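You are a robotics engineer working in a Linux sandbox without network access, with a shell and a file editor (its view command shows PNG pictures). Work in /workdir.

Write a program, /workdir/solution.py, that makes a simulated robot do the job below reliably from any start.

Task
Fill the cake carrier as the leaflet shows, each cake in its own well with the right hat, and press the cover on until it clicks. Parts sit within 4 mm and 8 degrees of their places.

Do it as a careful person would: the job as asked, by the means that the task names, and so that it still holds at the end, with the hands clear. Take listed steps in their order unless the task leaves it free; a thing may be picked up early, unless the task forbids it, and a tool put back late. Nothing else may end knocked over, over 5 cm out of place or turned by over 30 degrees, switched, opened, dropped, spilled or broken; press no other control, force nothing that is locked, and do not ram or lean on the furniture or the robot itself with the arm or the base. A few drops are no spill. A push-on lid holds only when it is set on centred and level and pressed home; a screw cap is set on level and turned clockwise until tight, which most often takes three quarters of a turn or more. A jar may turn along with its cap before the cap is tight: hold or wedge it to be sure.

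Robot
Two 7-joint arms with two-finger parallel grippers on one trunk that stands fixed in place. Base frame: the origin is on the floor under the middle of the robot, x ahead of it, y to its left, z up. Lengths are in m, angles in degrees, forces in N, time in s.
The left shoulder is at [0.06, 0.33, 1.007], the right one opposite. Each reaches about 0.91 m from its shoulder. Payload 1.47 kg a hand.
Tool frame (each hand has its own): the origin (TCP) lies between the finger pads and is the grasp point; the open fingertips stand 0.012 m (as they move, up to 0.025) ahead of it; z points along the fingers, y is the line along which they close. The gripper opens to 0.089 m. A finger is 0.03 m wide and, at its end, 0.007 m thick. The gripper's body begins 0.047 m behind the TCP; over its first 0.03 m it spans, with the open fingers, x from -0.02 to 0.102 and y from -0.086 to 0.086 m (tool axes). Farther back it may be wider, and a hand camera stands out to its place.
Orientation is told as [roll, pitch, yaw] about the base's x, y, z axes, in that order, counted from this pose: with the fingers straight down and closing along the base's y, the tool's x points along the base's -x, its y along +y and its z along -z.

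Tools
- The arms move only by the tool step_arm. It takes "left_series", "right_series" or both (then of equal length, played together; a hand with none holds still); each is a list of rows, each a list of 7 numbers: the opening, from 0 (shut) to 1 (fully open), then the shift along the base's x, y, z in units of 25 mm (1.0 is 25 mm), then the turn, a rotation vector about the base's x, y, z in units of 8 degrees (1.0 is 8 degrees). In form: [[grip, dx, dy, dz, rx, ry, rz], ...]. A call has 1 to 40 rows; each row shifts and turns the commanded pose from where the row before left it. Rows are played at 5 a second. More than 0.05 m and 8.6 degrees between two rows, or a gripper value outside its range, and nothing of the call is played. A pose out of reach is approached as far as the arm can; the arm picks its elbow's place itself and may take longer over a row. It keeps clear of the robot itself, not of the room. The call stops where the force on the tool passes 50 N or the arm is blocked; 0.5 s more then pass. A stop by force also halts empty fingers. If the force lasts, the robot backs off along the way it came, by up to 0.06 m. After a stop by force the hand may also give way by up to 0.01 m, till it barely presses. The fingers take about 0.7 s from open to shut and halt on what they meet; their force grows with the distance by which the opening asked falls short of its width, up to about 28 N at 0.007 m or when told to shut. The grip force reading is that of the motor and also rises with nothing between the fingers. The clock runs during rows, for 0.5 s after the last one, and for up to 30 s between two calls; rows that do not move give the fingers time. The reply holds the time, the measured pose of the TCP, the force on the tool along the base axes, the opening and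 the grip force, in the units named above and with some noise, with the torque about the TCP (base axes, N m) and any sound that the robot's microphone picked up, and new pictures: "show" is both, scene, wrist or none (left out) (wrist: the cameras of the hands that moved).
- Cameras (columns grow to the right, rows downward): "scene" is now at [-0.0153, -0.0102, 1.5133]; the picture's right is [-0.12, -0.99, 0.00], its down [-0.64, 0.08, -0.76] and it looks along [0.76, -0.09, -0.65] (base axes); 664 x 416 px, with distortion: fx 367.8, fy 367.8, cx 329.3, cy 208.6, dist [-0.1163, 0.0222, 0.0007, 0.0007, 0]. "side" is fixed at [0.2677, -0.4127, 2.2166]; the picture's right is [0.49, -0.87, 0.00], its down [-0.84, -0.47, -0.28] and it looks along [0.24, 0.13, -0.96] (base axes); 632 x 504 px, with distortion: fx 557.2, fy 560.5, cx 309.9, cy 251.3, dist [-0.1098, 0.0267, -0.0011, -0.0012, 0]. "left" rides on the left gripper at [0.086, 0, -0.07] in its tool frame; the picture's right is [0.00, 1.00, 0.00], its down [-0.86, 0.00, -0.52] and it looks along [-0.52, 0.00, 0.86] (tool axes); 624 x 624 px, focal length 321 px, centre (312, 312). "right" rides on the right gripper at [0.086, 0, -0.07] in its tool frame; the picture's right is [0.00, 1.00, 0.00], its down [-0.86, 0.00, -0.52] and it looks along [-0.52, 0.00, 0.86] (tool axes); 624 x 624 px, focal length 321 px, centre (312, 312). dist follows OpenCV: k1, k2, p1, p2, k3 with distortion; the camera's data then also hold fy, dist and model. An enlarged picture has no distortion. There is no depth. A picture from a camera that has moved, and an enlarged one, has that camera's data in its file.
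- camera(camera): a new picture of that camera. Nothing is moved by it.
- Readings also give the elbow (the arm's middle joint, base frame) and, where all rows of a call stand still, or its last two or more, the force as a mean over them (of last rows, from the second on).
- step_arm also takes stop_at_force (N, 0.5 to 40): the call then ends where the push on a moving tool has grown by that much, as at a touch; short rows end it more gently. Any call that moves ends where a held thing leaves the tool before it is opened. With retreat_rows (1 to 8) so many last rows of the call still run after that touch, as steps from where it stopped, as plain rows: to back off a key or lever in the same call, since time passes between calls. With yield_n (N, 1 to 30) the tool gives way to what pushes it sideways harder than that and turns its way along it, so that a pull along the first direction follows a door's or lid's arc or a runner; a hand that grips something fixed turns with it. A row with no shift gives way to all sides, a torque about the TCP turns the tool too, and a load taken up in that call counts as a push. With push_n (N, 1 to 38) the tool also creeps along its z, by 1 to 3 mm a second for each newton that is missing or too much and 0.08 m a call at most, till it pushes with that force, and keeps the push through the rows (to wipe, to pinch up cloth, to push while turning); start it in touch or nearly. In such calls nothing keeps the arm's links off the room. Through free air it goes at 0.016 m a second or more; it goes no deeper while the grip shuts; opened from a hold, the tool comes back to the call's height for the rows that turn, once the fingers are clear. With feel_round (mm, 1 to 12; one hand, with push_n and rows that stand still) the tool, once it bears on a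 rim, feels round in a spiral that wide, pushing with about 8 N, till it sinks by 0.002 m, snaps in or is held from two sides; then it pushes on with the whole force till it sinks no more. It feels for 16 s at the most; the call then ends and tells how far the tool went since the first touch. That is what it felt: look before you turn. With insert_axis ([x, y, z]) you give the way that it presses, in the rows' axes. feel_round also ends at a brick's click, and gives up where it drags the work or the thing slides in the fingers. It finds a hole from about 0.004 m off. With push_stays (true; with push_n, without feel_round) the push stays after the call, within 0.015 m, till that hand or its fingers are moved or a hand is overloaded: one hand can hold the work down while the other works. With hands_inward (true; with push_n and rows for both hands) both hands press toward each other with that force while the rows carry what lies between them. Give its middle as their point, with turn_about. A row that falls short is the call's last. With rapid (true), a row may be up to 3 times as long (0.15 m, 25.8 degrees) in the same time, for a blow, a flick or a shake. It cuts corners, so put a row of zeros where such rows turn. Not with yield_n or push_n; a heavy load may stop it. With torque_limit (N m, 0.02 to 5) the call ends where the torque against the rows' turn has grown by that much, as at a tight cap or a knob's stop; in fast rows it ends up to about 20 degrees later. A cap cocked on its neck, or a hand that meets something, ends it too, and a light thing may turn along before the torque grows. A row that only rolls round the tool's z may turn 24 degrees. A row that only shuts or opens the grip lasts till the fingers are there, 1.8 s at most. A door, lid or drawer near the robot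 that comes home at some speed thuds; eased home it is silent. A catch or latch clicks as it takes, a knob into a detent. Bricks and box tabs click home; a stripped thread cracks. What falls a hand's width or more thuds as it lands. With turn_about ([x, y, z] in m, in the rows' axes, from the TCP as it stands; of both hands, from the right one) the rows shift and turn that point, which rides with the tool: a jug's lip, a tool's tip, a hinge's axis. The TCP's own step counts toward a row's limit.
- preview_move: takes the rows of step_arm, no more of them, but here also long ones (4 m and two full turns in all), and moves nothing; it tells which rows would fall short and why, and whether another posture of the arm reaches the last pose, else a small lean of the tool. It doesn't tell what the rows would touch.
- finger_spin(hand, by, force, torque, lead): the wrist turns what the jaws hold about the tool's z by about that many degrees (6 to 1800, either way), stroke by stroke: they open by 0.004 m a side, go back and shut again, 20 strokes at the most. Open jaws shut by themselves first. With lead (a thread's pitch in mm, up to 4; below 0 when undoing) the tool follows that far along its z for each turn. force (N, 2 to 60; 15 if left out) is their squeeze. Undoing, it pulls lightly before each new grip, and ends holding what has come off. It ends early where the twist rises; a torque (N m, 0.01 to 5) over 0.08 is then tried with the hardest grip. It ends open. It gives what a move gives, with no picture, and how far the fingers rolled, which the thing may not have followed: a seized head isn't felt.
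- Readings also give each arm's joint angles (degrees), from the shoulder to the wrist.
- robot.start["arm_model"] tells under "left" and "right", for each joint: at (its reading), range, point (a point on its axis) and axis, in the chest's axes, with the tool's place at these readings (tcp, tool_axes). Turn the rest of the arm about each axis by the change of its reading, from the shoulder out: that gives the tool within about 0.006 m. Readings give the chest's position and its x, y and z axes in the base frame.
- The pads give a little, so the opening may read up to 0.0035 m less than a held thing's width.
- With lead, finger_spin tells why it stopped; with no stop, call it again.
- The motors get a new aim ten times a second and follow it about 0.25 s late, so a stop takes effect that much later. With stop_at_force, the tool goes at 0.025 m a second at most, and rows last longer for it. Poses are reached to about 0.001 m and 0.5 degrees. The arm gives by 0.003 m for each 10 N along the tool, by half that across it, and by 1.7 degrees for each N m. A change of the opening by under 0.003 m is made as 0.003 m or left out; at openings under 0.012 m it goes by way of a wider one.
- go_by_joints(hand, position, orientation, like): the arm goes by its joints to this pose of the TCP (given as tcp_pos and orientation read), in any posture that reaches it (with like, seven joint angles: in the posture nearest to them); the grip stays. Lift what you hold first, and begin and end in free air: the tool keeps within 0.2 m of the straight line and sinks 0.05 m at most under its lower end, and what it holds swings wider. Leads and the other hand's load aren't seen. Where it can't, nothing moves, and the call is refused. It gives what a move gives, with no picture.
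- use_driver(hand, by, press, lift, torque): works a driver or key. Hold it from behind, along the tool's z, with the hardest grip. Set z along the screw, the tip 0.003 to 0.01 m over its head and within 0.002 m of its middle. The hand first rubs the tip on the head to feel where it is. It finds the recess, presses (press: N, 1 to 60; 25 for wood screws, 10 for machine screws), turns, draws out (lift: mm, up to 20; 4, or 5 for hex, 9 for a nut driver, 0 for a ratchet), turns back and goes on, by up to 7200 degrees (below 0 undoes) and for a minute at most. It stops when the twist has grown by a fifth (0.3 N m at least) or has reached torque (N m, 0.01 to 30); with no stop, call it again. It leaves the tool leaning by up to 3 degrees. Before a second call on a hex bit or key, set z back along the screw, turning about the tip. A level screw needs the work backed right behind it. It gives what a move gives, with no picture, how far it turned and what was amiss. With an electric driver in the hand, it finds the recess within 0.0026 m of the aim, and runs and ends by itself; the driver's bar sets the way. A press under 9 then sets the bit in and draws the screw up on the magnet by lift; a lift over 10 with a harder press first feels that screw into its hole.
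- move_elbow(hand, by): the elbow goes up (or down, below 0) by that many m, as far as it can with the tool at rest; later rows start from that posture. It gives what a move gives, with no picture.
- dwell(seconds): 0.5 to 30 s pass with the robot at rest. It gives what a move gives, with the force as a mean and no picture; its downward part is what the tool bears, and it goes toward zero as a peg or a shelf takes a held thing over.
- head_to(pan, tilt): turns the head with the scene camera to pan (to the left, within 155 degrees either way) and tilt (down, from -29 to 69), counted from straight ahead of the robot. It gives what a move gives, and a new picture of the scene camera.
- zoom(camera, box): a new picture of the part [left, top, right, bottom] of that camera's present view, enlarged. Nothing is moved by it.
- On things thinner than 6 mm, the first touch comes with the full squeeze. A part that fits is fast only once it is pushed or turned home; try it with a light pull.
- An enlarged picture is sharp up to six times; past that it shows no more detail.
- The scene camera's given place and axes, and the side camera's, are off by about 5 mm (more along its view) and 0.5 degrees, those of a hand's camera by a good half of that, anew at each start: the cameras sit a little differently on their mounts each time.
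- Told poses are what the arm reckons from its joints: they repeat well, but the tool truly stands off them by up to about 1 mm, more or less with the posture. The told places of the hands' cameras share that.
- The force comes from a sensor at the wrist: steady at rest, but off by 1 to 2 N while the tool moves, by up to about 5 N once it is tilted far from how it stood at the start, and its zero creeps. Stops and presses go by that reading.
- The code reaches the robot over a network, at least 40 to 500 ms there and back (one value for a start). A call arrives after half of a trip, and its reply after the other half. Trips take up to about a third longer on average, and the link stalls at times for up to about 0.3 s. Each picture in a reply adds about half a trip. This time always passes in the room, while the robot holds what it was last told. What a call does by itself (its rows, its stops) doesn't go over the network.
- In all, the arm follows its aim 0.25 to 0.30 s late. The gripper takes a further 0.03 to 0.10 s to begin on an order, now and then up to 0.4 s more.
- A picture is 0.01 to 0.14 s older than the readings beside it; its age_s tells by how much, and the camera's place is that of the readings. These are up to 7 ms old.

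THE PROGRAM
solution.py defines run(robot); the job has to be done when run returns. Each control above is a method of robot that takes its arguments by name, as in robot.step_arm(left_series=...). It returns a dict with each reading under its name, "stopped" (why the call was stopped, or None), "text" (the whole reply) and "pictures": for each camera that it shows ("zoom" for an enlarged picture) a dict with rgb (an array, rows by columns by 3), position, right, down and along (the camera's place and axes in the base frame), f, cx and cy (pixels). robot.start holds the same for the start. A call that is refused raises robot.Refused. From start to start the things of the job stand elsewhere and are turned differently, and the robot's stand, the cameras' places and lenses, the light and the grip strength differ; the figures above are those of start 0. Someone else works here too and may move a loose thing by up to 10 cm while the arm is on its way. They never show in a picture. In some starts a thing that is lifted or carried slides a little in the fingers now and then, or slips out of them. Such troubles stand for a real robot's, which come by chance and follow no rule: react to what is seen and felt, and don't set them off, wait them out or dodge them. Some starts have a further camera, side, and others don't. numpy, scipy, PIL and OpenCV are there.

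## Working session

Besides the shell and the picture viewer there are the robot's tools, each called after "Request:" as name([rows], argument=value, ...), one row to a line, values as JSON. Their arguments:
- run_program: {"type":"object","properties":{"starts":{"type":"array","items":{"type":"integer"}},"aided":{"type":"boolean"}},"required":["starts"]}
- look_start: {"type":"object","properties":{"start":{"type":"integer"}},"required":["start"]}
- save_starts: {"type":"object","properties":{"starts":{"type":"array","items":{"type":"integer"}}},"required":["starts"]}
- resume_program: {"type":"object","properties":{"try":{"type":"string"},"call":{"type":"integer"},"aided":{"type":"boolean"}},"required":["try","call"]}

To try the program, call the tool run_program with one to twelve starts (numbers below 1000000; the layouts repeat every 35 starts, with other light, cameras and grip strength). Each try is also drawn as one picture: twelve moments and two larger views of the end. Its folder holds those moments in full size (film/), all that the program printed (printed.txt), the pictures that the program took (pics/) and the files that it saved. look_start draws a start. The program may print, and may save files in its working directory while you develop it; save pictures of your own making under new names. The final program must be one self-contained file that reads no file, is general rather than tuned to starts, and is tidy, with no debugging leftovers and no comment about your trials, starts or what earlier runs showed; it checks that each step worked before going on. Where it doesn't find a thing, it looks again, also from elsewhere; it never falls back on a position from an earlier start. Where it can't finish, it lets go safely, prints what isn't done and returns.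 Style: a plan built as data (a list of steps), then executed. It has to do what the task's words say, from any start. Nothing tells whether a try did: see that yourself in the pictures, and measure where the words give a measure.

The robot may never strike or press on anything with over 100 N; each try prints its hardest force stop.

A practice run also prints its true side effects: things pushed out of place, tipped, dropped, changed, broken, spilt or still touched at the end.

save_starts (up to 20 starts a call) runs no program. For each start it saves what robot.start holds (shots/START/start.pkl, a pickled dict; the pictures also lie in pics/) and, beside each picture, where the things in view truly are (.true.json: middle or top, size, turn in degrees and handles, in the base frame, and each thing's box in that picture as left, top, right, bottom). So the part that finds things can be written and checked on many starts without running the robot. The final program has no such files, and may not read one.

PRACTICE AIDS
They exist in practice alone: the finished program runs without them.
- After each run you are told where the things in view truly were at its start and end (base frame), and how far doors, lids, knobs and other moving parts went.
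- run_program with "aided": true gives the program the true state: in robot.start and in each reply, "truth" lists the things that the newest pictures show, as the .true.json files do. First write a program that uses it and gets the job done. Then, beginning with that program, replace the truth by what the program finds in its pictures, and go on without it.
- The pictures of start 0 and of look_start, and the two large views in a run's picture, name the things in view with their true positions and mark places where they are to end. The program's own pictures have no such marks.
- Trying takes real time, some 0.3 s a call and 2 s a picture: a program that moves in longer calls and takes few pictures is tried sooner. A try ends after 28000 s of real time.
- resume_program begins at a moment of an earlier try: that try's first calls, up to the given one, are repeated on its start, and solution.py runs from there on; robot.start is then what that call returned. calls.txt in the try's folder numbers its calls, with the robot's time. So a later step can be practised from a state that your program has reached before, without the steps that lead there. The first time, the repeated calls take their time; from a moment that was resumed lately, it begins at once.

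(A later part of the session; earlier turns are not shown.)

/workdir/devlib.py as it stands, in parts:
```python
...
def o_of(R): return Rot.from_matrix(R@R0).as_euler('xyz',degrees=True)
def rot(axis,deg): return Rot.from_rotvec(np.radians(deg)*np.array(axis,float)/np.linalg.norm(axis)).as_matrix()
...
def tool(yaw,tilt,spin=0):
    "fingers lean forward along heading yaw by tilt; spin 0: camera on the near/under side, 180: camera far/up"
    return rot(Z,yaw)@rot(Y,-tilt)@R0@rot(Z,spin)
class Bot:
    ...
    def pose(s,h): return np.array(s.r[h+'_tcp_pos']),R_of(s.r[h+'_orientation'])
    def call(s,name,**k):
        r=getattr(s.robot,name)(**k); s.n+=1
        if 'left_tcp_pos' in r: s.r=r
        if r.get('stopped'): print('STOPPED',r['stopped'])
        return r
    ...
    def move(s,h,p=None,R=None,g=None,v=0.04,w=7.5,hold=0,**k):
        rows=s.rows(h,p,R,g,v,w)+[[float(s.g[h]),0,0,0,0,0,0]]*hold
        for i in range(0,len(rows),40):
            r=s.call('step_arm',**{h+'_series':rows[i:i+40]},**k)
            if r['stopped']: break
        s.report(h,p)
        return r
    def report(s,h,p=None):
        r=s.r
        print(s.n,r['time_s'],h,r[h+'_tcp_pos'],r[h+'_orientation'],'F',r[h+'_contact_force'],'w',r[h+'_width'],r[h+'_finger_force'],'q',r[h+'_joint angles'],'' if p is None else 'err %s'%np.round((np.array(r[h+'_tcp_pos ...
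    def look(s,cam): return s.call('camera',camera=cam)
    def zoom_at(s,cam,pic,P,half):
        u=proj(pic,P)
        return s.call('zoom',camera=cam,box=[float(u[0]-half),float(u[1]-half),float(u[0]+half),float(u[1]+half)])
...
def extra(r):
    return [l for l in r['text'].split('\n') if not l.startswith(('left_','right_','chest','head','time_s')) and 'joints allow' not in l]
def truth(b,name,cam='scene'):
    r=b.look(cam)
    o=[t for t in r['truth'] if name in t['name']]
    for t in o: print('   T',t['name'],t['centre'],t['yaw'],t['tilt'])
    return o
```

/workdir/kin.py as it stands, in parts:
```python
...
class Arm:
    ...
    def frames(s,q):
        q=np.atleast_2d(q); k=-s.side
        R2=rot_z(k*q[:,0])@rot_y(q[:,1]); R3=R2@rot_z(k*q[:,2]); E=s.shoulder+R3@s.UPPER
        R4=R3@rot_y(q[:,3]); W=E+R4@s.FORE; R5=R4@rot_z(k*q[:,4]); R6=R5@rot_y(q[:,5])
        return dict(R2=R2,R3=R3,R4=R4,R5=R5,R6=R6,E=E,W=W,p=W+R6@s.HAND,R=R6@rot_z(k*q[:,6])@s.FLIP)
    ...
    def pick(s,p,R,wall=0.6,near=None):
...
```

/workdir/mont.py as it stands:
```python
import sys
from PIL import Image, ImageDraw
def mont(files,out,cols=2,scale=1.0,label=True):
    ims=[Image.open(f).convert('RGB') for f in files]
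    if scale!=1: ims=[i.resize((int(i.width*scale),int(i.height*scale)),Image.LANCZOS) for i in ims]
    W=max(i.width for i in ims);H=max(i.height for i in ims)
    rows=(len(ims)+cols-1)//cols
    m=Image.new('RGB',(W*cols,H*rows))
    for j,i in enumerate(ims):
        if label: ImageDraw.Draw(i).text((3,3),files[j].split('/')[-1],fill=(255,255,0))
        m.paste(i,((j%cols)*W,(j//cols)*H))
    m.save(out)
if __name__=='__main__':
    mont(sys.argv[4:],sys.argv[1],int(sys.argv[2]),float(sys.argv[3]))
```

View /tmp/m.png

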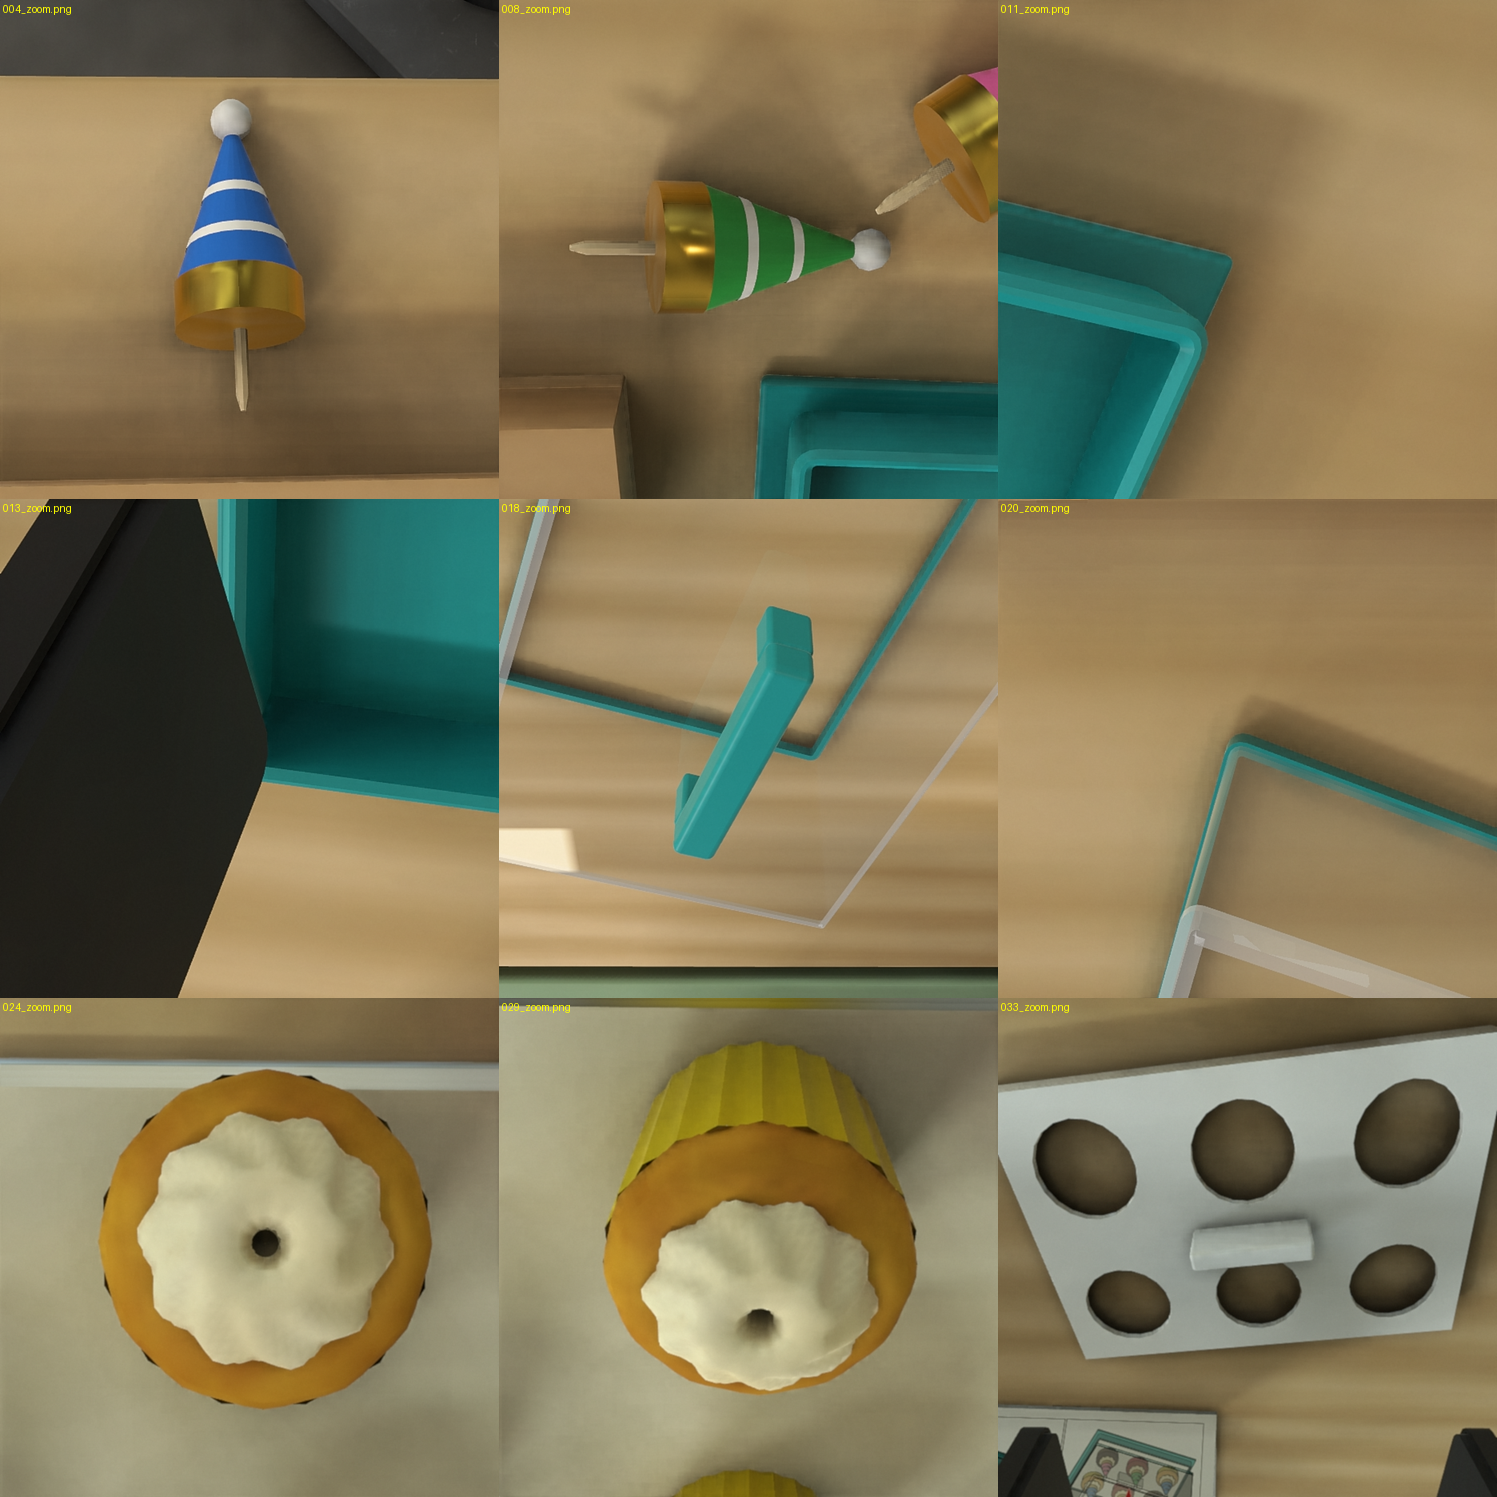

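View /tmp/m2.png

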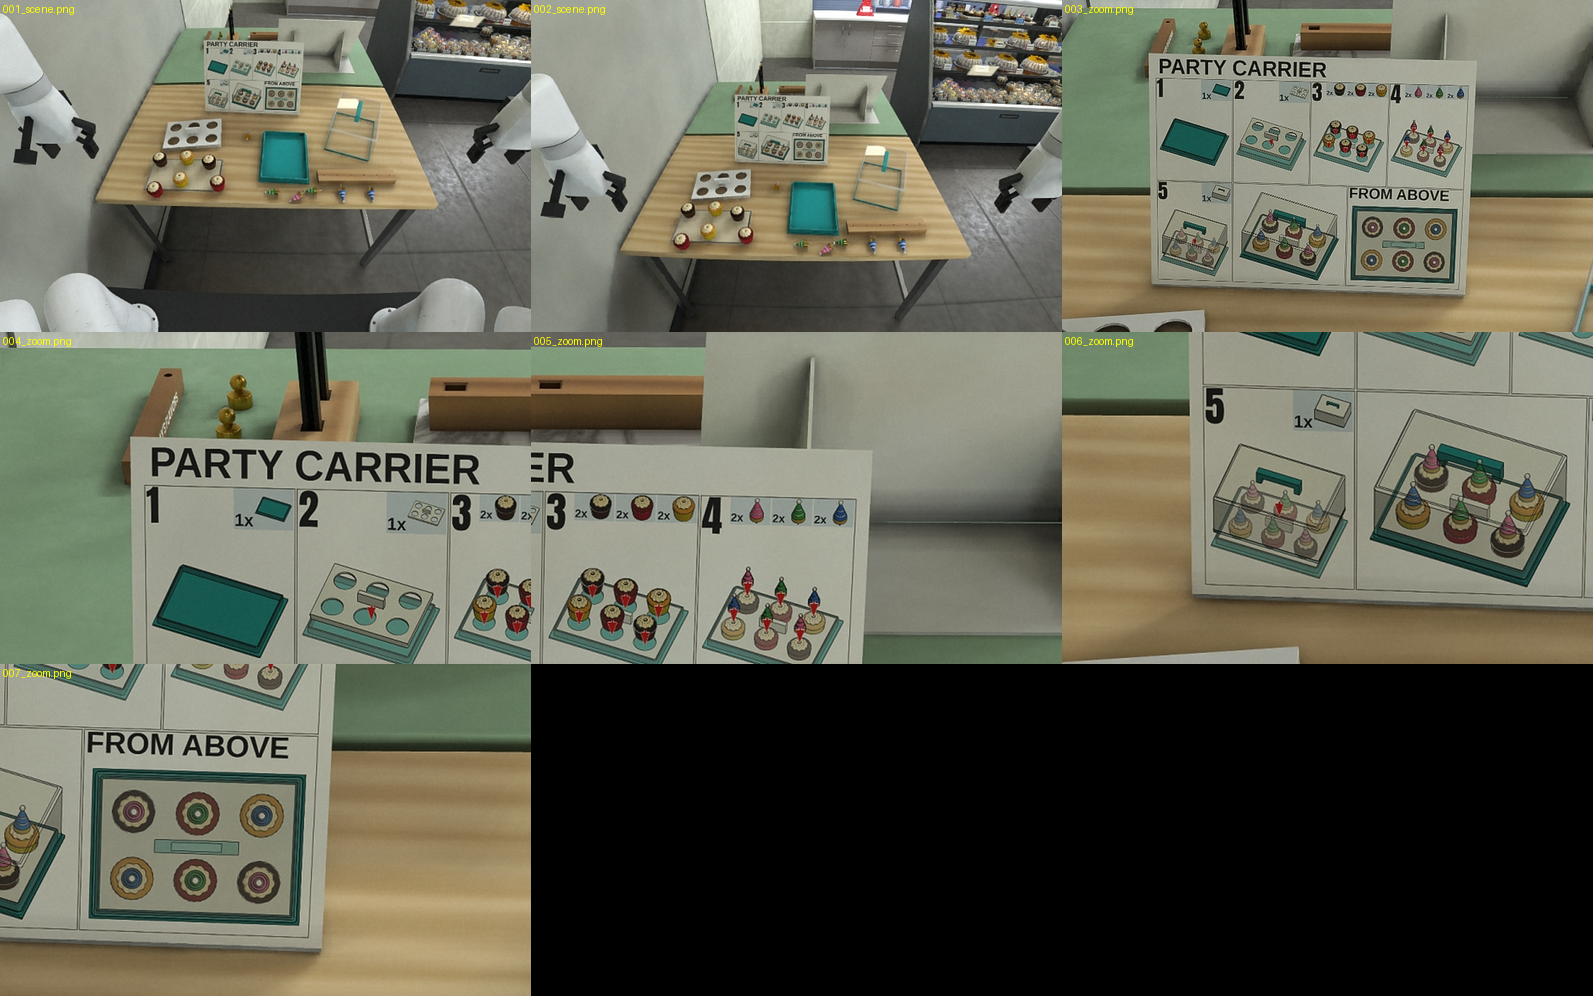

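```bash
cd /workdir && cat >> devlib.py <<'EOF'
def goq(b,h,q,depth=0):
    A=Arm(b.robot.start,h); F=A.frames(q)
    try:
        return b.call('go_by_joints',hand=h,position=[float(x) for x in F['p'][0]],orientation=[float(x) for x in o_of(F['R'][0])],like=[float(x) for x in np.degrees(q)])
    except b.robot.Refused as e:
        print('refused',depth,np.degrees(q).round(),str(e)[:150])
        if depth>3: raise
        goq(b,h,(q+np.radians(b.r[h+'_joint angles']))/2,depth+1); return goq(b,h,q,depth+1)
def goto(b,h,p,R):
    A=Arm(b.robot.start,h); q=A.pick(np.array(p,float),R,near=np.radians(b.r[h+'_joint angles']))
    r=goq(b,h,q); b.report(h,np.array(p)); return r
W=0.0888
def ahead(w): return 0.055*np.cos(np.arcsin((w/2-0.009)/0.055))-0.030
EOF
cat > exp.py <<'EOF'
def run(robot):
    b=Bot(robot)
    for cen,h,al,spin,Tu,cake,az,offs in (([0.486,-0.261,0.7505],182.5,31,0,0.008,[0.586,-0.026],30,[(0,0),(2,0),(0,3),(0,0)]),([0.486,-0.362,0.7505],183.6,31,0,0.008,[0.583,-0.108],20,[(0,-2.5)])):
        a=rot(Z,h)@rot(Y,13.3)@X; o=np.array(cen)-0.015*a; v=rot(Z,h)@rot(Y,13.3)@Z
        R=tool(h-180,al,spin)
        T=o+Tu*a; zt=0.741+0.015*np.sin(np.radians(al)); T=T+v*(zt-T[2])/v[2]
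        c=T-R[:,2]*ahead(0.025)
        goto(b,"right",[0.5,-0.3,1.0],tool(0,30,spin)); goto(b,"right",c+[0,0,0.07],R)
        b.move('right',c+[0,0,0.012],R,g=0.042/W,v=0.02,show='wrist')
        b.move('right',c-[0,0,0.004],R,v=0.003,stop_at_force=3)
        c1=b.pose('right')[0]; print('touch',c1-c)
        b.move('right',c1+[0,0,0.0015],R)
        b.move('right',g=0.018/W,hold=3)
        c1,R1=b.pose('right')
        b.move('right',c+[0,0,0.1],R,v=0.02,show='wrist')
        oh=R1.T@(o-c1); ah=R1.T@a
        beta=103.3-al
        R2=tool(az,beta,180-spin); print('axis',R2@ah)
        top=np.array([*cake,0.790]); c2=top-R2@oh
        goto(b,"right",[0.5,-0.25,1.0],tool(0,30,180-spin)); goto(b,"right",c2+[0,0,0.07],R2); r=b.look('right')
        b.move('right',c2+[0,0,0.024],R2,v=0.02); b.move('right',c2+[0,0,0.024],R2); r=b.look('right'); b.zoom_at('right',r['pictures']['right'],top+[0,0,0.025],100); truth(b,'blue')
        for k,(dx,dy) in enumerate(offs):
            d=np.array([dx,dy,0])*1e-3
            b.move('right',c2+d+[0,0,0.024],R2)
            r=b.move('right',c2+d+[0,0,0.007],R2,v=0.003,stop_at_force=2.5,hold=2); print('OFF',dx,dy,extra(r),(b.pose('right')[0]-c2).round(4)); truth(b,'blue');truth(b,'lemon')
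            if k<len(offs)-1: b.move('right',c2+d+[0,0,0.024],R2)
        r=b.look('right'); b.zoom_at('right',r['pictures']['right'],top+[0,0,0.01],100)
        r=b.move('right',g=0.04/W,hold=3); print(extra(r)); truth(b,'blue')
        p=b.pose('right')[0]
        b.move('right',p-R2[:,2]*0.04+[0,0,0.03],R2,v=0.02)
        r=b.look('right'); b.zoom_at('right',r['pictures']['right'],top+[0,0,0.01],70); truth(b,'blue'); truth(b,'lemon')
        b.move('right',p-R2[:,2]*0.04+[0,0,0.12],R2)
EOF
cat kin.py devlib.py exp.py > solution.py
```

```text
(no output)
```

Request:
resume_program(try="009_start4", call=43, aided=true)

```text
start 4: the program ran to its end; ended at 156 s after 87 calls; force stops 0; side effects: none; picture: runs/014_start4/film.png
truly, at the start (base frame, m): teal carrier base middle [0.659, -0.071, 0.751], turned 177.0 degrees; white six well insert middle [0.774, 0.298, 0.761], turned -84.0 degrees; lemon bite cake middle [0.628, 0.291, 0.767], turned -17.0 degrees; blue hat pick middle [0.486, -0.261, 0.75], turned 105.0 degrees; red velvet bite cake middle [0.483, 0.375, 0.766], turned -114.0 degrees; green hat pick middle [0.497, -0.16, 0.75], turned -2.0 degrees; chocolate bite cake middle [0.618, 0.392, 0.767], turned 1.0 degrees; pink hat pick middle [0.765, 0.072, 0.75], turned -90.0 degrees; chocolate bite cake middle [0.607, 0.205, 0.767], turned -90.0 degrees; pink hat pick middle [0.472, -0.107, 0.75], turned -11.0 degrees; red velvet bite cake middle [0.513, 0.162, 0.767], turned -154.0 degrees; green hat pick middle [0.49, -0.028, 0.751], turned 1.0 degrees; lemon bite cake middle [0.526, 0.294, 0.767], turned -90.0 degrees; blue hat pick middle [0.486, -0.362, 0.75], turned 134.0 degrees; clear carrier cover middle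 [0.784, -0.353, 0.811], turned 160.0 degrees; small baking sheet middle [0.567, 0.293, 0.742], turned -90.0 degrees
truly, at the end (base frame, m): teal carrier base middle [0.659, -0.071, 0.751], turned 177.0 degrees; white six well insert middle [0.66, -0.07, 0.765], turned 177.0 degrees; lemon bite cake middle [0.583, -0.107, 0.767], turned -57.0 degrees; blue hat pick middle [0.585, -0.025, 0.806], turned -105.0 degrees; red velvet bite cake middle [0.483, 0.375, 0.766], turned -114.0 degrees; green hat pick middle [0.497, -0.16, 0.75], turned -2.0 degrees; chocolate bite cake middle [0.618, 0.392, 0.767], turned 1.0 degrees; pink hat pick middle [0.765, 0.072, 0.75], turned -90.0 degrees; chocolate bite cake middle [0.607, 0.205, 0.767], turned -90.0 degrees; pink hat pick middle [0.472, -0.107, 0.75], turned -11.0 degrees; red velvet bite cake middle [0.513, 0.162, 0.767], turned -154.0 degrees; green hat pick middle [0.49, -0.028, 0.751], turned 1.0 degrees; lemon bite cake middle [0.586, -0.026, 0.767], turned -128.0 degrees; blue hat pick middle [0.635, -0.092, 0.77], turned -29.0 degrees; clear carrier cover middle [0.784, -0.353, 0.811], turned 160.0 degrees; pick block middle [0.557, -0.324, 0.752], turned -89.0 degrees
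t [0.4994, -0.2501, 1.0005] [0.1, 30.1, -179.7] F [-0.4, -0.5, 0.2] w 0.0239 16.2 q [17.6, -24.0, -5.8, 146.1, -16.9, 29.2, 24.1] err [-0.6 -0.1  0.5] 
refused 0 [ 23.  34.   3. 145.   6. -72.  -2.] it found no way there; nothing moved
60 143.0 right [0.5647, -0.1149, 0.8758] [-0.8, 72.3, -160.9] F [0.2, -0.2, 0.9] w 0.0236 16.7 q [23.0, 34.3, 3.2, 144.8, 6.3, -71.6, -1.7] err [0.1 0.1 0.2] 
62 144.5 right [0.5647, -0.1147, 0.8295] [0.7, 72.2, -159.4] F [0.2, -0.4, 1.0] w 0.0236 16.4 q [23.2, 44.3, 2.8, 140.4, 5.9, -77.1, -1.8] err [ 0.1  0.3 -0.1] 
63 145.6 right [0.5643, -0.1143, 0.8297] [-0.5, 72.3, -160.2] F [-0.2, -0.1, 1.0] w 0.0236 16.8 q [22.9, 44.3, 2.8, 140.5, 5.1, -77.2, -1.4] err [-0.3  0.7  0.1] 
   T blue hat pick [0.585, -0.025, 0.806] -105.0 0
   T blue hat pick [0.585, -0.108, 0.827] -145.0 4
67 147.3 right [0.5646, -0.1189, 0.8296] [-0.1, 72.3, -160.0] F [-0.1, -0.7, 0.8] w 0.0236 16.8 q [22.5, 44.3, 2.5, 140.8, 4.6, -77.4, -1.4] err [-0.  -1.4  0. ] 
STOPPED stopped in row 4 (right hand): the force on the tool changed by as much as was asked; the commanded pose now lies on the row's line, as far along as the tool got
68 148.8 right [0.5646, -0.1181, 0.8236] [-0.2, 72.2, -160.0] F [0.4, -0.5, 1.1] w 0.0236 16.5 q [22.6, 45.5, 2.5, 140.0, 4.6, -77.9, -1.4] err [-0.  -0.6 11. ] 
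OFF 0 -2.5 ["stopped in row 4 (right hand): the force on the tool changed by as much as was asked; the commanded pose now lies on the row's line, as far along as the tool got"] [-0.     -0.0031  0.018 ]
   T blue hat pick [0.585, -0.025, 0.806] -105.0 0
   T blue hat pick [0.585, -0.111, 0.821] -145.0 4
   T lemon bite cake [0.583, -0.107, 0.767] -57.0 0
   T lemon bite cake [0.586, -0.026, 0.767] -128.0 0
73 151.6 right [0.5646, -0.1179, 0.8238] [-0.2, 72.3, -160.5] F [0.3, -0.5, 0.6] w 0.0401 0.0 q [22.8, 45.6, 2.7, 140.0, 5.5, -77.9, -1.4]  
[]
   T blue hat pick [0.585, -0.025, 0.806] -105.0 0
   T blue hat pick [0.635, -0.092, 0.77] -29.0 103
75 153.1 right [0.5287, -0.1313, 0.8662] [0.4, 72.7, -159.5] F [0.2, -0.5, 0.9] w 0.0401 0.0 q [22.7, 35.3, 3.2, 151.0, 5.6, -79.1, -1.4] err [-0.1 -0.4  0.2] 
   T blue hat pick [0.585, -0.025, 0.806] -105.0 0
   T blue hat pick [0.635, -0.092, 0.77] -29.0 103
   T lemon bite cake [0.583, -0.107, 0.767] -57.0 0
   T lemon bite cake [0.586, -0.026, 0.767] -128.0 0
80 155.4 right [0.5286, -0.1308, 0.9558] [-0.1, 72.1, -159.9] F [0.1, -0.2, 0.4] w 0.0401 0.0 q [22.4, 12.3, 4.2, 157.3, 7.2, -61.8, -2.3] err [-0.2  0.1 -0.2]
```

```bash
cd /workdir && head -50 runs/014_start4/printed.txt | cut -c1-220; ls runs/014_start4/pics | grep -v json | tr '\n' ' '; python3 mont.py /tmp/m.png 4 0.6 $(ls runs/014_start4/pics/*.png | grep -v scene | grep -v side | grep -v left| tail -n +2 | head -12)
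```

```text
1 70.6 right [0.4996, -0.3001, 1.0] [-0.1, -30.1, 0.1] F [-0.1, -0.6, 0.6] w 0.0887 0.1 q [20.7, -26.5, -16.2, 147.4, -19.4, 29.2, -161.3] err [-0.4 -0.1  0. ] 
2 72.8 right [0.4807, -0.2613, 0.8404] [0.1, -31.1, 2.3] F [-0.2, -0.4, 0.5] w 0.0887 0.1 q [-3.2, -1.2, 0.8, 150.4, -86.4, -2.6, -97.7] err [-0.1 -0.1  0.3] 
3 74.1 right [0.4812, -0.261, 0.782] [-0.2, -31.1, 2.7] F [0.3, -0.1, 0.5] w 0.042 0.0 q [-9.6, 11.6, 12.1, 139.7, -137.2, 3.1, -44.4] err [ 0.4  0.2 -0.1] 
STOPPED stopped in row 6 (right hand): the force on the tool changed by as much as was asked; the commanded pose now lies on the row's line, as far along as the tool got
4 76.3 right [0.4809, -0.2619, 0.7683] [0.0, -30.8, 2.6] F [-0.2, -0.3, 0.6] w 0.042 0.1 q [-11.4, 14.2, 14.4, 139.0, -140.8, 4.7, -40.9] err [ 0.1 -0.7  2.2] 
touch [ 0.0001012  -0.00067291 -0.0017592 ]
5 77.2 right [0.4807, -0.2616, 0.7699] [0.0, -30.9, 2.6] F [0.0, -0.5, 0.4] w 0.042 0.0 q [-11.4, 14.0, 14.3, 139.1, -140.8, 4.6, -41.0] err [-0.2  0.3  0.1] 
6 79.0 right [0.4807, -0.2616, 0.7697] [0.0, -30.8, 2.5] F [-0.1, -0.4, 0.3] w 0.0239 16.5 q [-11.4, 14.0, 14.3, 139.1, -140.8, 4.6, -41.0]  
7 80.9 right [0.4799, -0.2611, 0.871] [0.1, -31.4, 2.4] F [-0.1, -1.0, 0.9] w 0.0239 16.2 q [10.6, -9.6, -9.3, 157.4, -50.2, 1.0, -131.4] err [-0.9  0.1  0.9] 
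axis [0.00302299 0.00174533 0.99999391]
8 85.1 right [0.4997, -0.2501, 0.9996] [0.2, 30.0, -179.8] F [0.0, -0.3, 0.7] w 0.0239 15.6 q [0.5, -24.3, 11.2, 146.5, -3.1, 28.0, 14.1] err [-0.3 -0.1 -0.4] 
refused 0 [ 19.  37.  12. 137.   1. -66.  -8.] it found no way there; nothing moved
10 88.8 right [0.5686, -0.0356, 0.8765] [0.3, 72.4, -150.0] F [0.5, -0.6, 0.5] w 0.0239 16.1 q [20.0, 37.2, 11.7, 137.4, 1.9, -66.5, -7.7] err [-0.   0.   0.7] 
12 90.4 right [0.5686, -0.0358, 0.8289] [0.2, 72.3, -149.6] F [0.1, -0.4, 0.6] w 0.0239 15.9 q [20.3, 46.7, 10.6, 133.2, -0.1, -71.6, -8.1] err [-0.  -0.2 -0.9] 
13 91.3 right [0.5684, -0.0351, 0.8301] [0.2, 72.3, -149.6] F [0.2, -0.5, 0.5] w 0.0239 16.1 q [20.3, 46.4, 10.7, 133.4, 0.0, -71.4, -8.1] err [-0.2  0.5  0.3] 
   T blue hat pick [0.586, -0.025, 0.829] -104.0 1
   T blue hat pick [0.486, -0.362, 0.75] 134.0 103
17 92.8 right [0.5693, -0.0363, 0.8301] [0.1, 72.3, -150.1] F [0.2, -0.7, 0.4] w 0.0239 16.0 q [20.5, 46.4, 10.7, 133.3, 0.7, -71.4, -8.2] err [ 0.7 -0.7  0.3] 
18 95.1 right [0.5679, -0.0352, 0.8124] [0.1, 72.3, -150.1] F [-0.1, -0.7, 0.8] w 0.0239 16.0 q [20.9, 49.9, 10.5, 131.6, 0.4, -73.2, -8.4] err [-0.7  0.4 -0.4] 
OFF 0 0 [] [-0.0007  0.0004  0.0066]
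   T blue hat pick [0.585, -0.026, 0.811] -105.0 1
   T blue hat pick [0.486, -0.362, 0.75] 134.0 103
   T lemon bite cake [0.584, -0.107, 0.767] -57.0 0
   T lemon bite cake [0.586, -0.026, 0.767] -131.0 0
21 96.5 right [0.5691, -0.0357, 0.8294] [-0.4, 72.1, -150.1] F [0.3, -0.5, 0.4] w 0.0239 16.2 q [20.2, 46.3, 10.7, 133.3, -0.1, -71.0, -8.0] err [ 0.5 -0.1 -0.4] 
22 97.4 right [0.5703, -0.0358, 0.8296] [-0.4, 72.1, -150.2] F [0.0, -0.3, 0.4] w 0.0239 15.7 q [20.1, 46.3, 10.6, 133.2, -0.2, -70.8, -7.9] err [-0.3 -0.2 -0.2] 
23 99.7 right [0.5708, -0.0356, 0.8131] [0.4, 72.5, -149.9] F [0.1, -0.5, 0.7] w 0.0239 16.3 q [20.8, 50.0, 10.3, 131.1, 0.3, -73.0, -8.4] err [0.2 0.  0.3] 
OFF 2 0 [] [0.0022 0.     0.0073]
   T blue hat pick [0.588, -0.026, 0.812] -105.0 1
   T blue hat pick [0.486, -0.362, 0.75] 134.0 103
   T lemon bite cake [0.583, -0.107, 0.767] -57.0 0
   T lemon bite cake [0.587, -0.026, 0.767] -128.0 0
26 101.0 right [0.571, -0.0357, 0.8291] [-0.3, 72.2, -150.1] F [0.4, -0.5, 0.5] w 0.0239 16.1 q [20.2, 46.5, 10.6, 133.0, -0.3, -71.0, -7.9] err [ 0.4 -0.1 -0.7] 
27 101.9 right [0.569, -0.033, 0.8312] [-0.4, 72.3, -150.7] F [0.2, -0.5, 0.7] w 0.0239 16.5 q [20.8, 46.3, 10.9, 133.1, 1.1, -71.2, -8.1] err [ 0.4 -0.4  1.4] 
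STOPPED stopped in row 6 (right hand): the force on the tool changed by as much as was asked; the commanded pose now lies on the row's line, as far along as the tool got
28 103.7 right [0.5681, -0.0314, 0.8226] [-0.3, 72.7, -150.4] F [0.1, -0.7, 0.8] w 0.0239 16.2 q [21.0, 48.3, 10.8, 132.0, 0.8, -72.4, -8.3] err [-0.5  1.2  9.8] 
OFF 0 3 ["stopped in row 6 (right hand): the force on the tool changed by as much as was asked; the commanded pose now lies on the row's line, as far along as the tool got"] [-0.0005  0.0042  0.0168]
   T blue hat pick [0.586, -0.021, 0.822] -105.0 1
   T blue hat pick [0.486, -0.362, 0.75] 134.0 103
   T lemon bite cake [0.583, -0.107, 0.767] -57.0 0
   T lemon bite cake [0.587, -0.026, 0.767] -128.0 0
31 105.1 right [0.5681, -0.0337, 0.8298] [0.3, 72.0, -149.7] F [0.5, -0.3, 0.8] w 0.0239 16.4 q [20.7, 46.2, 10.8, 133.3, 0.8, -71.0, -8.3] err [-0.5 -1.1 -0. ] 
32 106.0 right [0.5691, -0.0357, 0.8294] [1.0, 72.4, -149.0] F [0.2, -0.2, 0.5] w 0.0239 16.1 q [20.6, 46.6, 10.5, 133.2, 0.3, -71.6, -8.3] err [ 0.5 -0.1 -0.4] 
33 108.2 right [0.5681, -0.035, 0.8129] [-1.2, 72.3, -151.1] F [0.3, -0.4, 0.6] w 0.0239 16.3 q [20.6, 49.8, 10.4, 131.6, -0.2, -72.9, -8.0] err [-0.5  0.6  0.1] 
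OFF 0 0 [] [-0.0005  0.0006  0.0071]
   T blue hat pick [0.586, -0.025, 0.812] -105.0 1
   T blue hat pick [0.486, -0.362, 0.75] 134.0 103
   T lemon bite cake [0.583, -0.107, 0.767] -57.0 0
   T lemon bite cake [0.586, -0.025, 0.767] -128.0 0
38 110.9 right [0.5681, -0.035, 0.813] [-1.2, 72.3, -151.1] F [0.4, -0.3, 0.8] w 0.0401 0.0 q [20.6, 49.8, 10.5, 131.6, -0.2, -72.9, -8.0]  
061_right.png 066_right.png 072_right.png 076_right.png 077_zoom.png 078_scene.png 081_scene.png 082_scene.png 086_scene.png 087_scene.png 091_scene.png 092_scene.png 096_scene.png 097_scene.png 098_right.png 099_zoom.png 101_scene.png 103_right.png 104_zoom.png 105_scene.png 106_scene.png 113_right.png 118_right.png 132_right.png 136_right.png 137_zoom.png 138_scene.png 141_scene.png 142_scene.png 143_right.png 144_zoom.png 146_scene.png 148_right.png 149_zoom.png 150_scene.png 151_scene.png 
```

View /tmp/m.png

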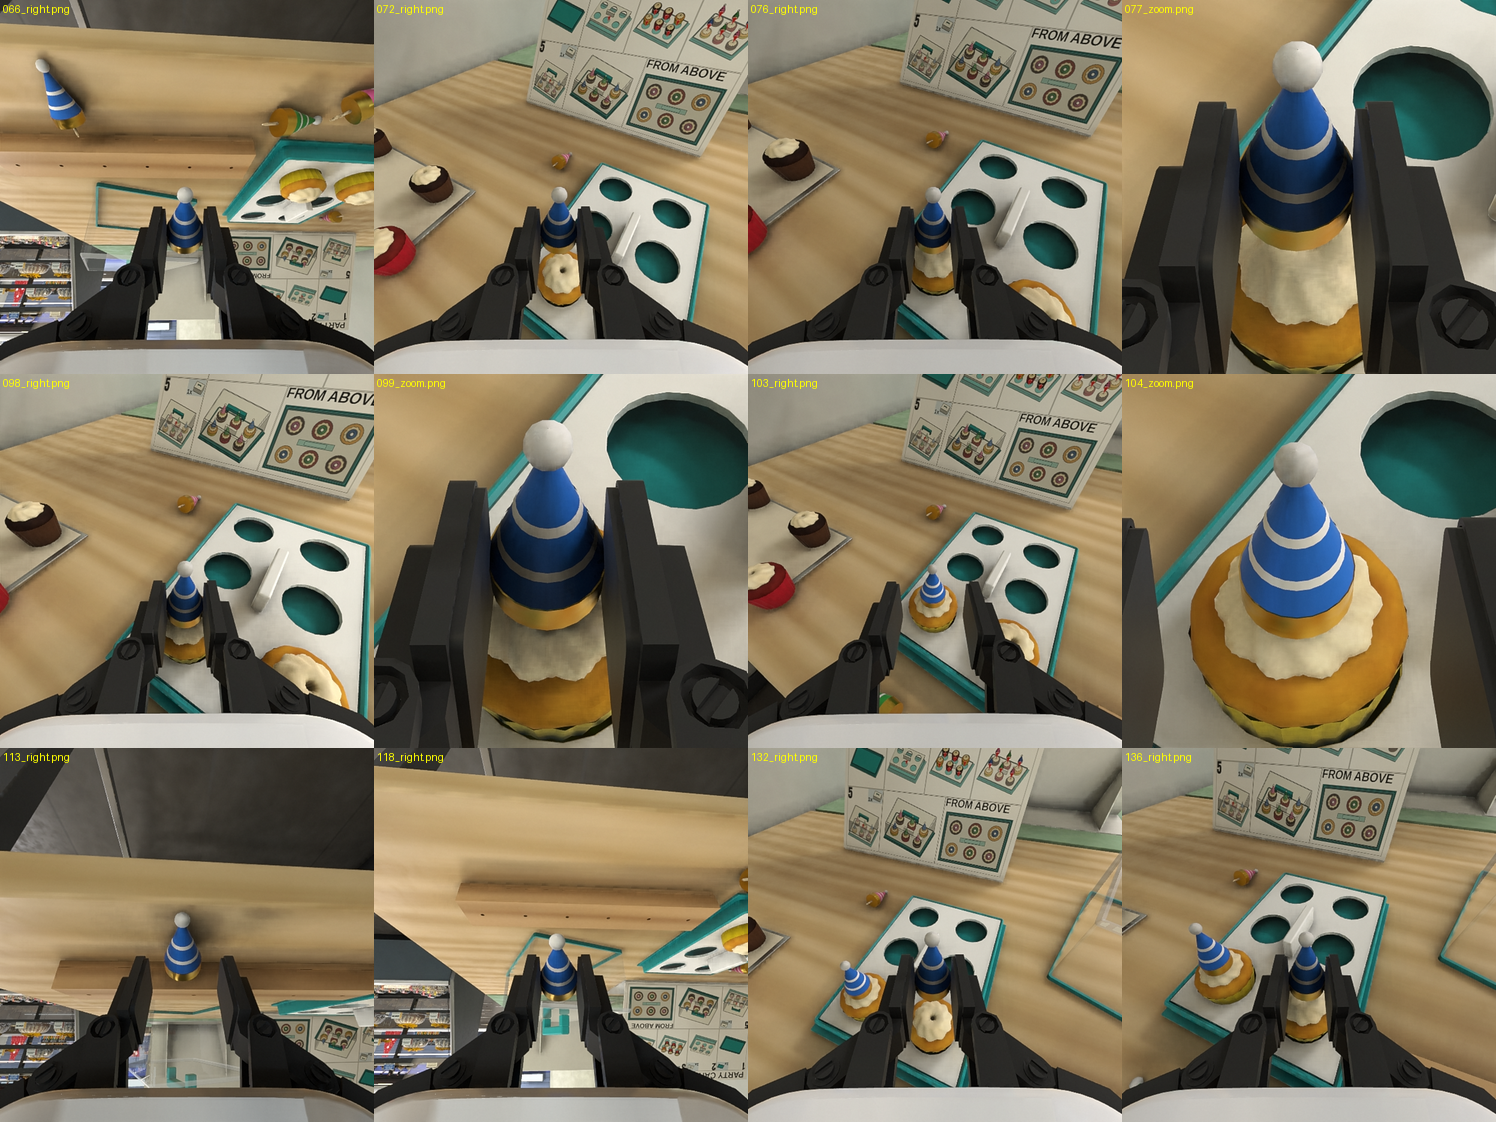

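```bash
cd /workdir
cat > exp.py <<'EOF'
def run(robot):
    b=Bot(robot); h='right'
    C=np.array([0.784,-0.353,0.882]); B=np.array([0.659,-0.071,0.886]); al=30
    R=tool(-20,al,180)
    c=C-[0,0,0.012]-R[:,2]*ahead(0.015)
    goto(b,h,[0.5,-0.3,1.05],tool(0,30,180)); goto(b,h,c+[-0.08,0.03,0.15],R); r=b.look(h)
    goto(b,h,c+[-0.0,0.0,0.08],R); r=b.look(h); b.zoom_at(h,r['pictures'][h],C,150)
    b.move(h,c,R,g=0.05/W,v=0.015,stop_at_force=5,show='wrist')
    b.move(h,g=0.0,hold=3)
    c1,R1=b.pose(h)
    b.move(h,c+[0,0,0.13],R,v=0.02,hold=3,show='wrist'); truth(b,'cover')
    R2=tool(-3,al,180); c2=B+rot(Z,17)@(c-C)
    goto(b,h,c2+[0,0,0.13],R2); b.look(h); truth(b,'cover')
    b.move(h,c2+[0,0,0.03],R2,v=0.02,hold=2,show='wrist'); truth(b,'cover'); b.look('side')
    r=b.move(h,c2+[0,0,-0.004],R2,v=0.004,stop_at_force=4,hold=2); print(extra(r)); truth(b,'cover'); truth(b,'base')
    for f in (8,15,25,35):
        r=b.move(h,b.pose(h)[0]+[0,0,-0.012],R2,v=0.002,stop_at_force=f,hold=2); print(f,extra(r),r.keys() if f==8 else '',(b.pose(h)[0]-c2).round(4)); truth(b,'cover'); truth(b,'base')
        if 'click' in r['text']: break
    b.look(h)
    r=b.move(h,b.pose(h)[0]+[0,0,0.012],R2,v=0.002,stop_at_force=5,hold=2); print(extra(r)); truth(b,'cover'); truth(b,'base')
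    r=b.move(h,b.pose(h)[0]+[0,0,-0.014],R2,v=0.002,stop_at_force=8,hold=2); print(extra(r))
    b.move(h,g=0.05/W,hold=3)
    b.move(h,c2+[0,0,0.1],R2,show='wrist'); truth(b,'cover'); truth(b,'base')
EOF
cat kin.py devlib.py exp.py > solution.py
```

```text
(no output)
```

Request:
resume_program(try="009_start4", call=43, aided=true)

```text
start 4: the program ran to its end; ended at 110 s after 40 calls; force stops 0; side effects: none; picture: runs/015_start4/film.png
truly, at the start (base frame, m): teal carrier base middle [0.659, -0.071, 0.751], turned 177.0 degrees; white six well insert middle [0.774, 0.298, 0.761], turned -84.0 degrees; lemon bite cake middle [0.628, 0.291, 0.767], turned -17.0 degrees; blue hat pick middle [0.486, -0.261, 0.75], turned 105.0 degrees; red velvet bite cake middle [0.483, 0.375, 0.766], turned -114.0 degrees; green hat pick middle [0.497, -0.16, 0.75], turned -2.0 degrees; chocolate bite cake middle [0.618, 0.392, 0.767], turned 1.0 degrees; pink hat pick middle [0.765, 0.072, 0.75], turned -90.0 degrees; chocolate bite cake middle [0.607, 0.205, 0.767], turned -90.0 degrees; pink hat pick middle [0.472, -0.107, 0.75], turned -11.0 degrees; red velvet bite cake middle [0.513, 0.162, 0.767], turned -154.0 degrees; green hat pick middle [0.49, -0.028, 0.751], turned 1.0 degrees; lemon bite cake middle [0.526, 0.294, 0.767], turned -90.0 degrees; blue hat pick middle [0.486, -0.362, 0.75], turned 134.0 degrees; clear carrier cover middle [0.784, -0.353, 0.811], turned 160.0 degrees; small baking sheet middle [0.567, 0.293, 0.742], turned -90.0 degrees
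truly, at the end (base frame, m): teal carrier base middle [0.665, -0.067, 0.751], turned 177.0 degrees; white six well insert middle [0.666, -0.068, 0.765], turned 177.0 degrees; lemon bite cake middle [0.589, -0.103, 0.767], turned -57.0 degrees; blue hat pick middle [0.486, -0.261, 0.75], turned 105.0 degrees; red velvet bite cake middle [0.483, 0.375, 0.766], turned -114.0 degrees; green hat pick middle [0.497, -0.16, 0.75], turned -2.0 degrees; chocolate bite cake middle [0.618, 0.392, 0.767], turned 1.0 degrees; pink hat pick middle [0.765, 0.072, 0.75], turned -90.0 degrees; chocolate bite cake middle [0.607, 0.205, 0.767], turned -90.0 degrees; pink hat pick middle [0.472, -0.107, 0.75], turned -11.0 degrees; red velvet bite cake middle [0.513, 0.162, 0.767], turned -154.0 degrees; green hat pick middle [0.49, -0.028, 0.751], turned 1.0 degrees; lemon bite cake middle [0.593, -0.024, 0.767], turned -130.0 degrees; blue hat pick middle [0.486, -0.362, 0.75], turned 134.0 degrees; clear carrier cover middle [0.665, -0.067, 0.815], turned 177.0 degrees; small baking sheet middle [0.567, 0.293, 0.742], turned -90.0 degrees
177.0 0
   T teal carrier base [0.66, -0.07, 0.751] 177.0 0
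23 95.0 right [0.648, -0.0695, 0.8962] [-0.2, 30.3, 176.9] F [-3.8, -3.4, 14.1] w 0.016 28.1 q [22.5, 23.2, 3.6, 108.0, -36.4, 26.2, 58.3] err [ 0.7  0.4 11.5] 
15 []  [0.0015 0.0008 0.0006]
   T clear carrier cover [0.661, -0.07, 0.816] 177.0 0
   T teal carrier base [0.66, -0.07, 0.751] 177.0 0
26 98.0 right [0.6498, -0.0681, 0.8958] [-0.3, 31.3, 176.8] F [-7.6, -4.6, 27.0] w 0.016 28.0 q [23.3, 23.5, 2.6, 108.0, -37.9, 25.1, 59.9] err [ 1.8  1.4 11.6] 
25 []  [0.0033 0.0022 0.0002]
   T clear carrier cover [0.662, -0.069, 0.816] 177.0 0
   T teal carrier base [0.662, -0.069, 0.751] 177.0 0
29 101.0 right [0.6516, -0.0671, 0.8947] [-0.5, 31.5, 176.7] F [-10.6, -6.3, 38.6] w 0.016 27.8 q [23.5, 23.9, 2.3, 107.6, -38.1, 24.8, 60.2] err [ 1.8  1.  10.9] 
35 ['heard: snap']  [ 0.0051  0.0032 -0.0009]
   T clear carrier cover [0.664, -0.068, 0.815] 177.0 0
   T teal carrier base [0.664, -0.068, 0.751] 177.0 0
STOPPED stopped in row 7 (right hand): the force on the tool changed by as much as was asked; the commanded pose now lies on the row's line, as far along as the tool got
33 103.8 right [0.6518, -0.0671, 0.8948] [-0.2, 30.3, 176.9] F [-1.7, -1.0, 1.3] w 0.016 28.1 q [22.7, 24.0, 3.4, 107.0, -36.3, 26.3, 58.2] err [  0.2   0.  -11.9] 
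["stopped in row 7 (right hand): the force on the tool changed by as much as was asked; the commanded pose now lies on the row's line, as far along as the tool got"]
   T clear carrier cover [0.665, -0.068, 0.815] 177.0 0
   T teal carrier base [0.665, -0.068, 0.751] 177.0 0
STOPPED stopped in row 5 (right hand): the force on the tool changed by as much as was asked; the commanded pose now lies on the row's line, as far along as the tool got
36 105.9 right [0.6527, -0.0672, 0.8946] [-0.2, 30.3, 176.9] F [-0.1, -0.2, 0.5] w 0.016 27.7 q [22.7, 24.1, 3.4, 106.8, -36.2, 26.3, 58.1] err [ 0.9 -0.1 13.8] 
["stopped in row 5 (right hand): the force on the tool changed by as much as was asked; the commanded pose now lies on the row's line, as far along as the tool got"]
37 107.6 right [0.6527, -0.0672, 0.8946] [-0.2, 30.3, 176.9] F [-0.3, -0.4, 0.6] w 0.0503 0.2 q [22.7, 24.1, 3.4, 106.8, -36.2, 26.3, 58.1]  
38 108.9 right [0.6457, -0.071, 0.9958] [0.0, 29.7, 177.1] F [0.1, -0.5, 0.1] w 0.0503 0.0 q [20.3, 15.4, 7.7, 102.5, -26.7, 38.9, 47.7] err [-0.8 -0.7  0.2] 
   T clear carrier cover [0.665, -0.067, 0.815] 177.0 0
   T teal carrier base [0.665, -0.067, 0.751] 177.0 0
```

```bash
cd /workdir && head -24 runs/015_start4/printed.txt | cut -c1-420; python3 mont.py /tmp/m.png 4 0.6 $(ls runs/015_start4/pics/*.png | grep -v scene | grep -v left| tail -n 10)
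```

```text
1 68.7 right [0.5004, -0.3002, 1.0501] [-0.2, 29.8, 179.8] F [0.0, -0.5, 0.8] w 0.0887 0.0 q [2.5, -28.3, 1.9, 141.3, -2.0, 37.2, 5.9] err [ 0.4 -0.2  0.1] 
2 70.4 right [0.6921, -0.3193, 1.0417] [-0.2, 29.9, 160.1] F [0.0, -0.4, 0.7] w 0.0887 0.0 q [4.3, 10.6, -0.6, 102.1, -17.4, 40.7, 34.1] err [-0.2 -0.6  0.1] 
4 72.7 right [0.7716, -0.3484, 0.9724] [-0.1, 29.9, 160.1] F [-0.1, -0.1, 0.4] w 0.0887 0.0 q [1.5, 29.1, -1.3, 87.4, -15.9, 36.3, 31.1] err [-0.7  0.3  0.8] 
7 77.1 right [0.7724, -0.3489, 0.891] [-0.1, 29.9, 160.1] F [-0.2, -0.6, 0.6] w 0.05 0.1 q [2.7, 34.9, -3.5, 92.1, -18.2, 25.9, 34.7] err [ 0.1 -0.2 -0.6] 
8 79.8 right [0.7733, -0.3488, 0.8912] [-0.1, 30.0, 160.0] F [-1.1, -0.7, 1.0] w 0.016 28.4 q [2.7, 35.0, -3.5, 91.8, -18.2, 26.0, 34.7]  
9 82.5 right [0.7723, -0.3495, 1.0207] [0.4, 30.0, 159.8] F [-0.2, -0.7, -1.2] w 0.016 27.8 q [2.1, 27.4, -1.6, 82.1, -14.7, 43.3, 29.6] err [ 0.  -0.8 -0.9] 
   T clear carrier cover [0.784, -0.354, 0.94] 159.0 0
11 84.0 right [0.6459, -0.0703, 1.0254] [0.2, 30.1, 177.2] F [0.3, -0.2, -1.3] w 0.016 28.0 q [19.7, 14.1, 8.8, 99.8, -25.7, 42.7, 46.1] err [-0.6  0.  -0.2] 
   T clear carrier cover [0.659, -0.07, 0.945] 177.0 0
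14 86.6 right [0.6467, -0.0706, 0.9251] [-0.2, 29.9, 176.9] F [-0.2, -0.4, -1.1] w 0.016 27.8 q [21.1, 20.3, 5.6, 107.2, -33.1, 29.8, 54.7] err [ 0.2 -0.3 -0.5] 
   T clear carrier cover [0.659, -0.071, 0.845] 177.0 0
STOPPED stopped in row 10 (right hand): the force on the tool changed by as much as was asked; the commanded pose now lies on the row's line, as far along as the tool got
17 89.9 right [0.6473, -0.07, 0.8967] [-0.1, 30.0, 176.9] F [-0.4, -0.4, 0.8] w 0.016 27.9 q [22.3, 23.0, 3.8, 108.1, -36.1, 26.5, 57.9] err [0.8 0.3 5.1] 
["stopped in row 10 (right hand): the force on the tool changed by as much as was asked; the commanded pose now lies on the row's line, as far along as the tool got"]
   T clear carrier cover [0.66, -0.07, 0.816] 177.0 0
   T teal carrier base [0.66, -0.071, 0.751] 177.0 0
STOPPED stopped in row 5 (right hand): the force on the tool changed by as much as was asked; the commanded pose now lies on the row's line, as far along as the tool got
20 92.1 right [0.6473, -0.0699, 0.8967] [-0.1, 30.0, 176.9] F [-0.2, -0.6, 1.0] w 0.016 27.9 q [22.3, 23.0, 3.8, 108.1, -36.1, 26.5, 57.9] err [ 0.   0.1 12. ] 
8 ["stopped in row 5 (right hand): the force on the tool changed by as much as was asked; the commanded pose now lies on the row's line, as far along as the tool got"] dict_keys(['stopped', 'text', 'time_s', 'left_tcp_pos', 'left_orientation', 'left_contact_force', 'left_ft_torque', 'left_width', 'left_finger_force', 'left_joint angles', 'left_elbow', 'right_tcp_pos', 'right_orientation', 'right_contact_force', 'righ
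   T clear carrier cover [0.66, -0.07, 0.816] 177.0 0
   T teal carrier base [0.66, -0.07, 0.751] 177.0 0
23 95.0 right [0.648, -0.0695, 0.8962] [-0.2, 30.3, 176.9] F [-3.8, -3.4, 14.1] w 0.016 28.1 q [22.5, 23.2, 3.6, 108.0, -36.4, 26.2, 58.3] err [ 0.7  0.4 11.5] 
15 []  [0.0015 0.0008 0.0006]
   T clear carrier cover [0.661, -0.07, 0.816] 177.0 0
```

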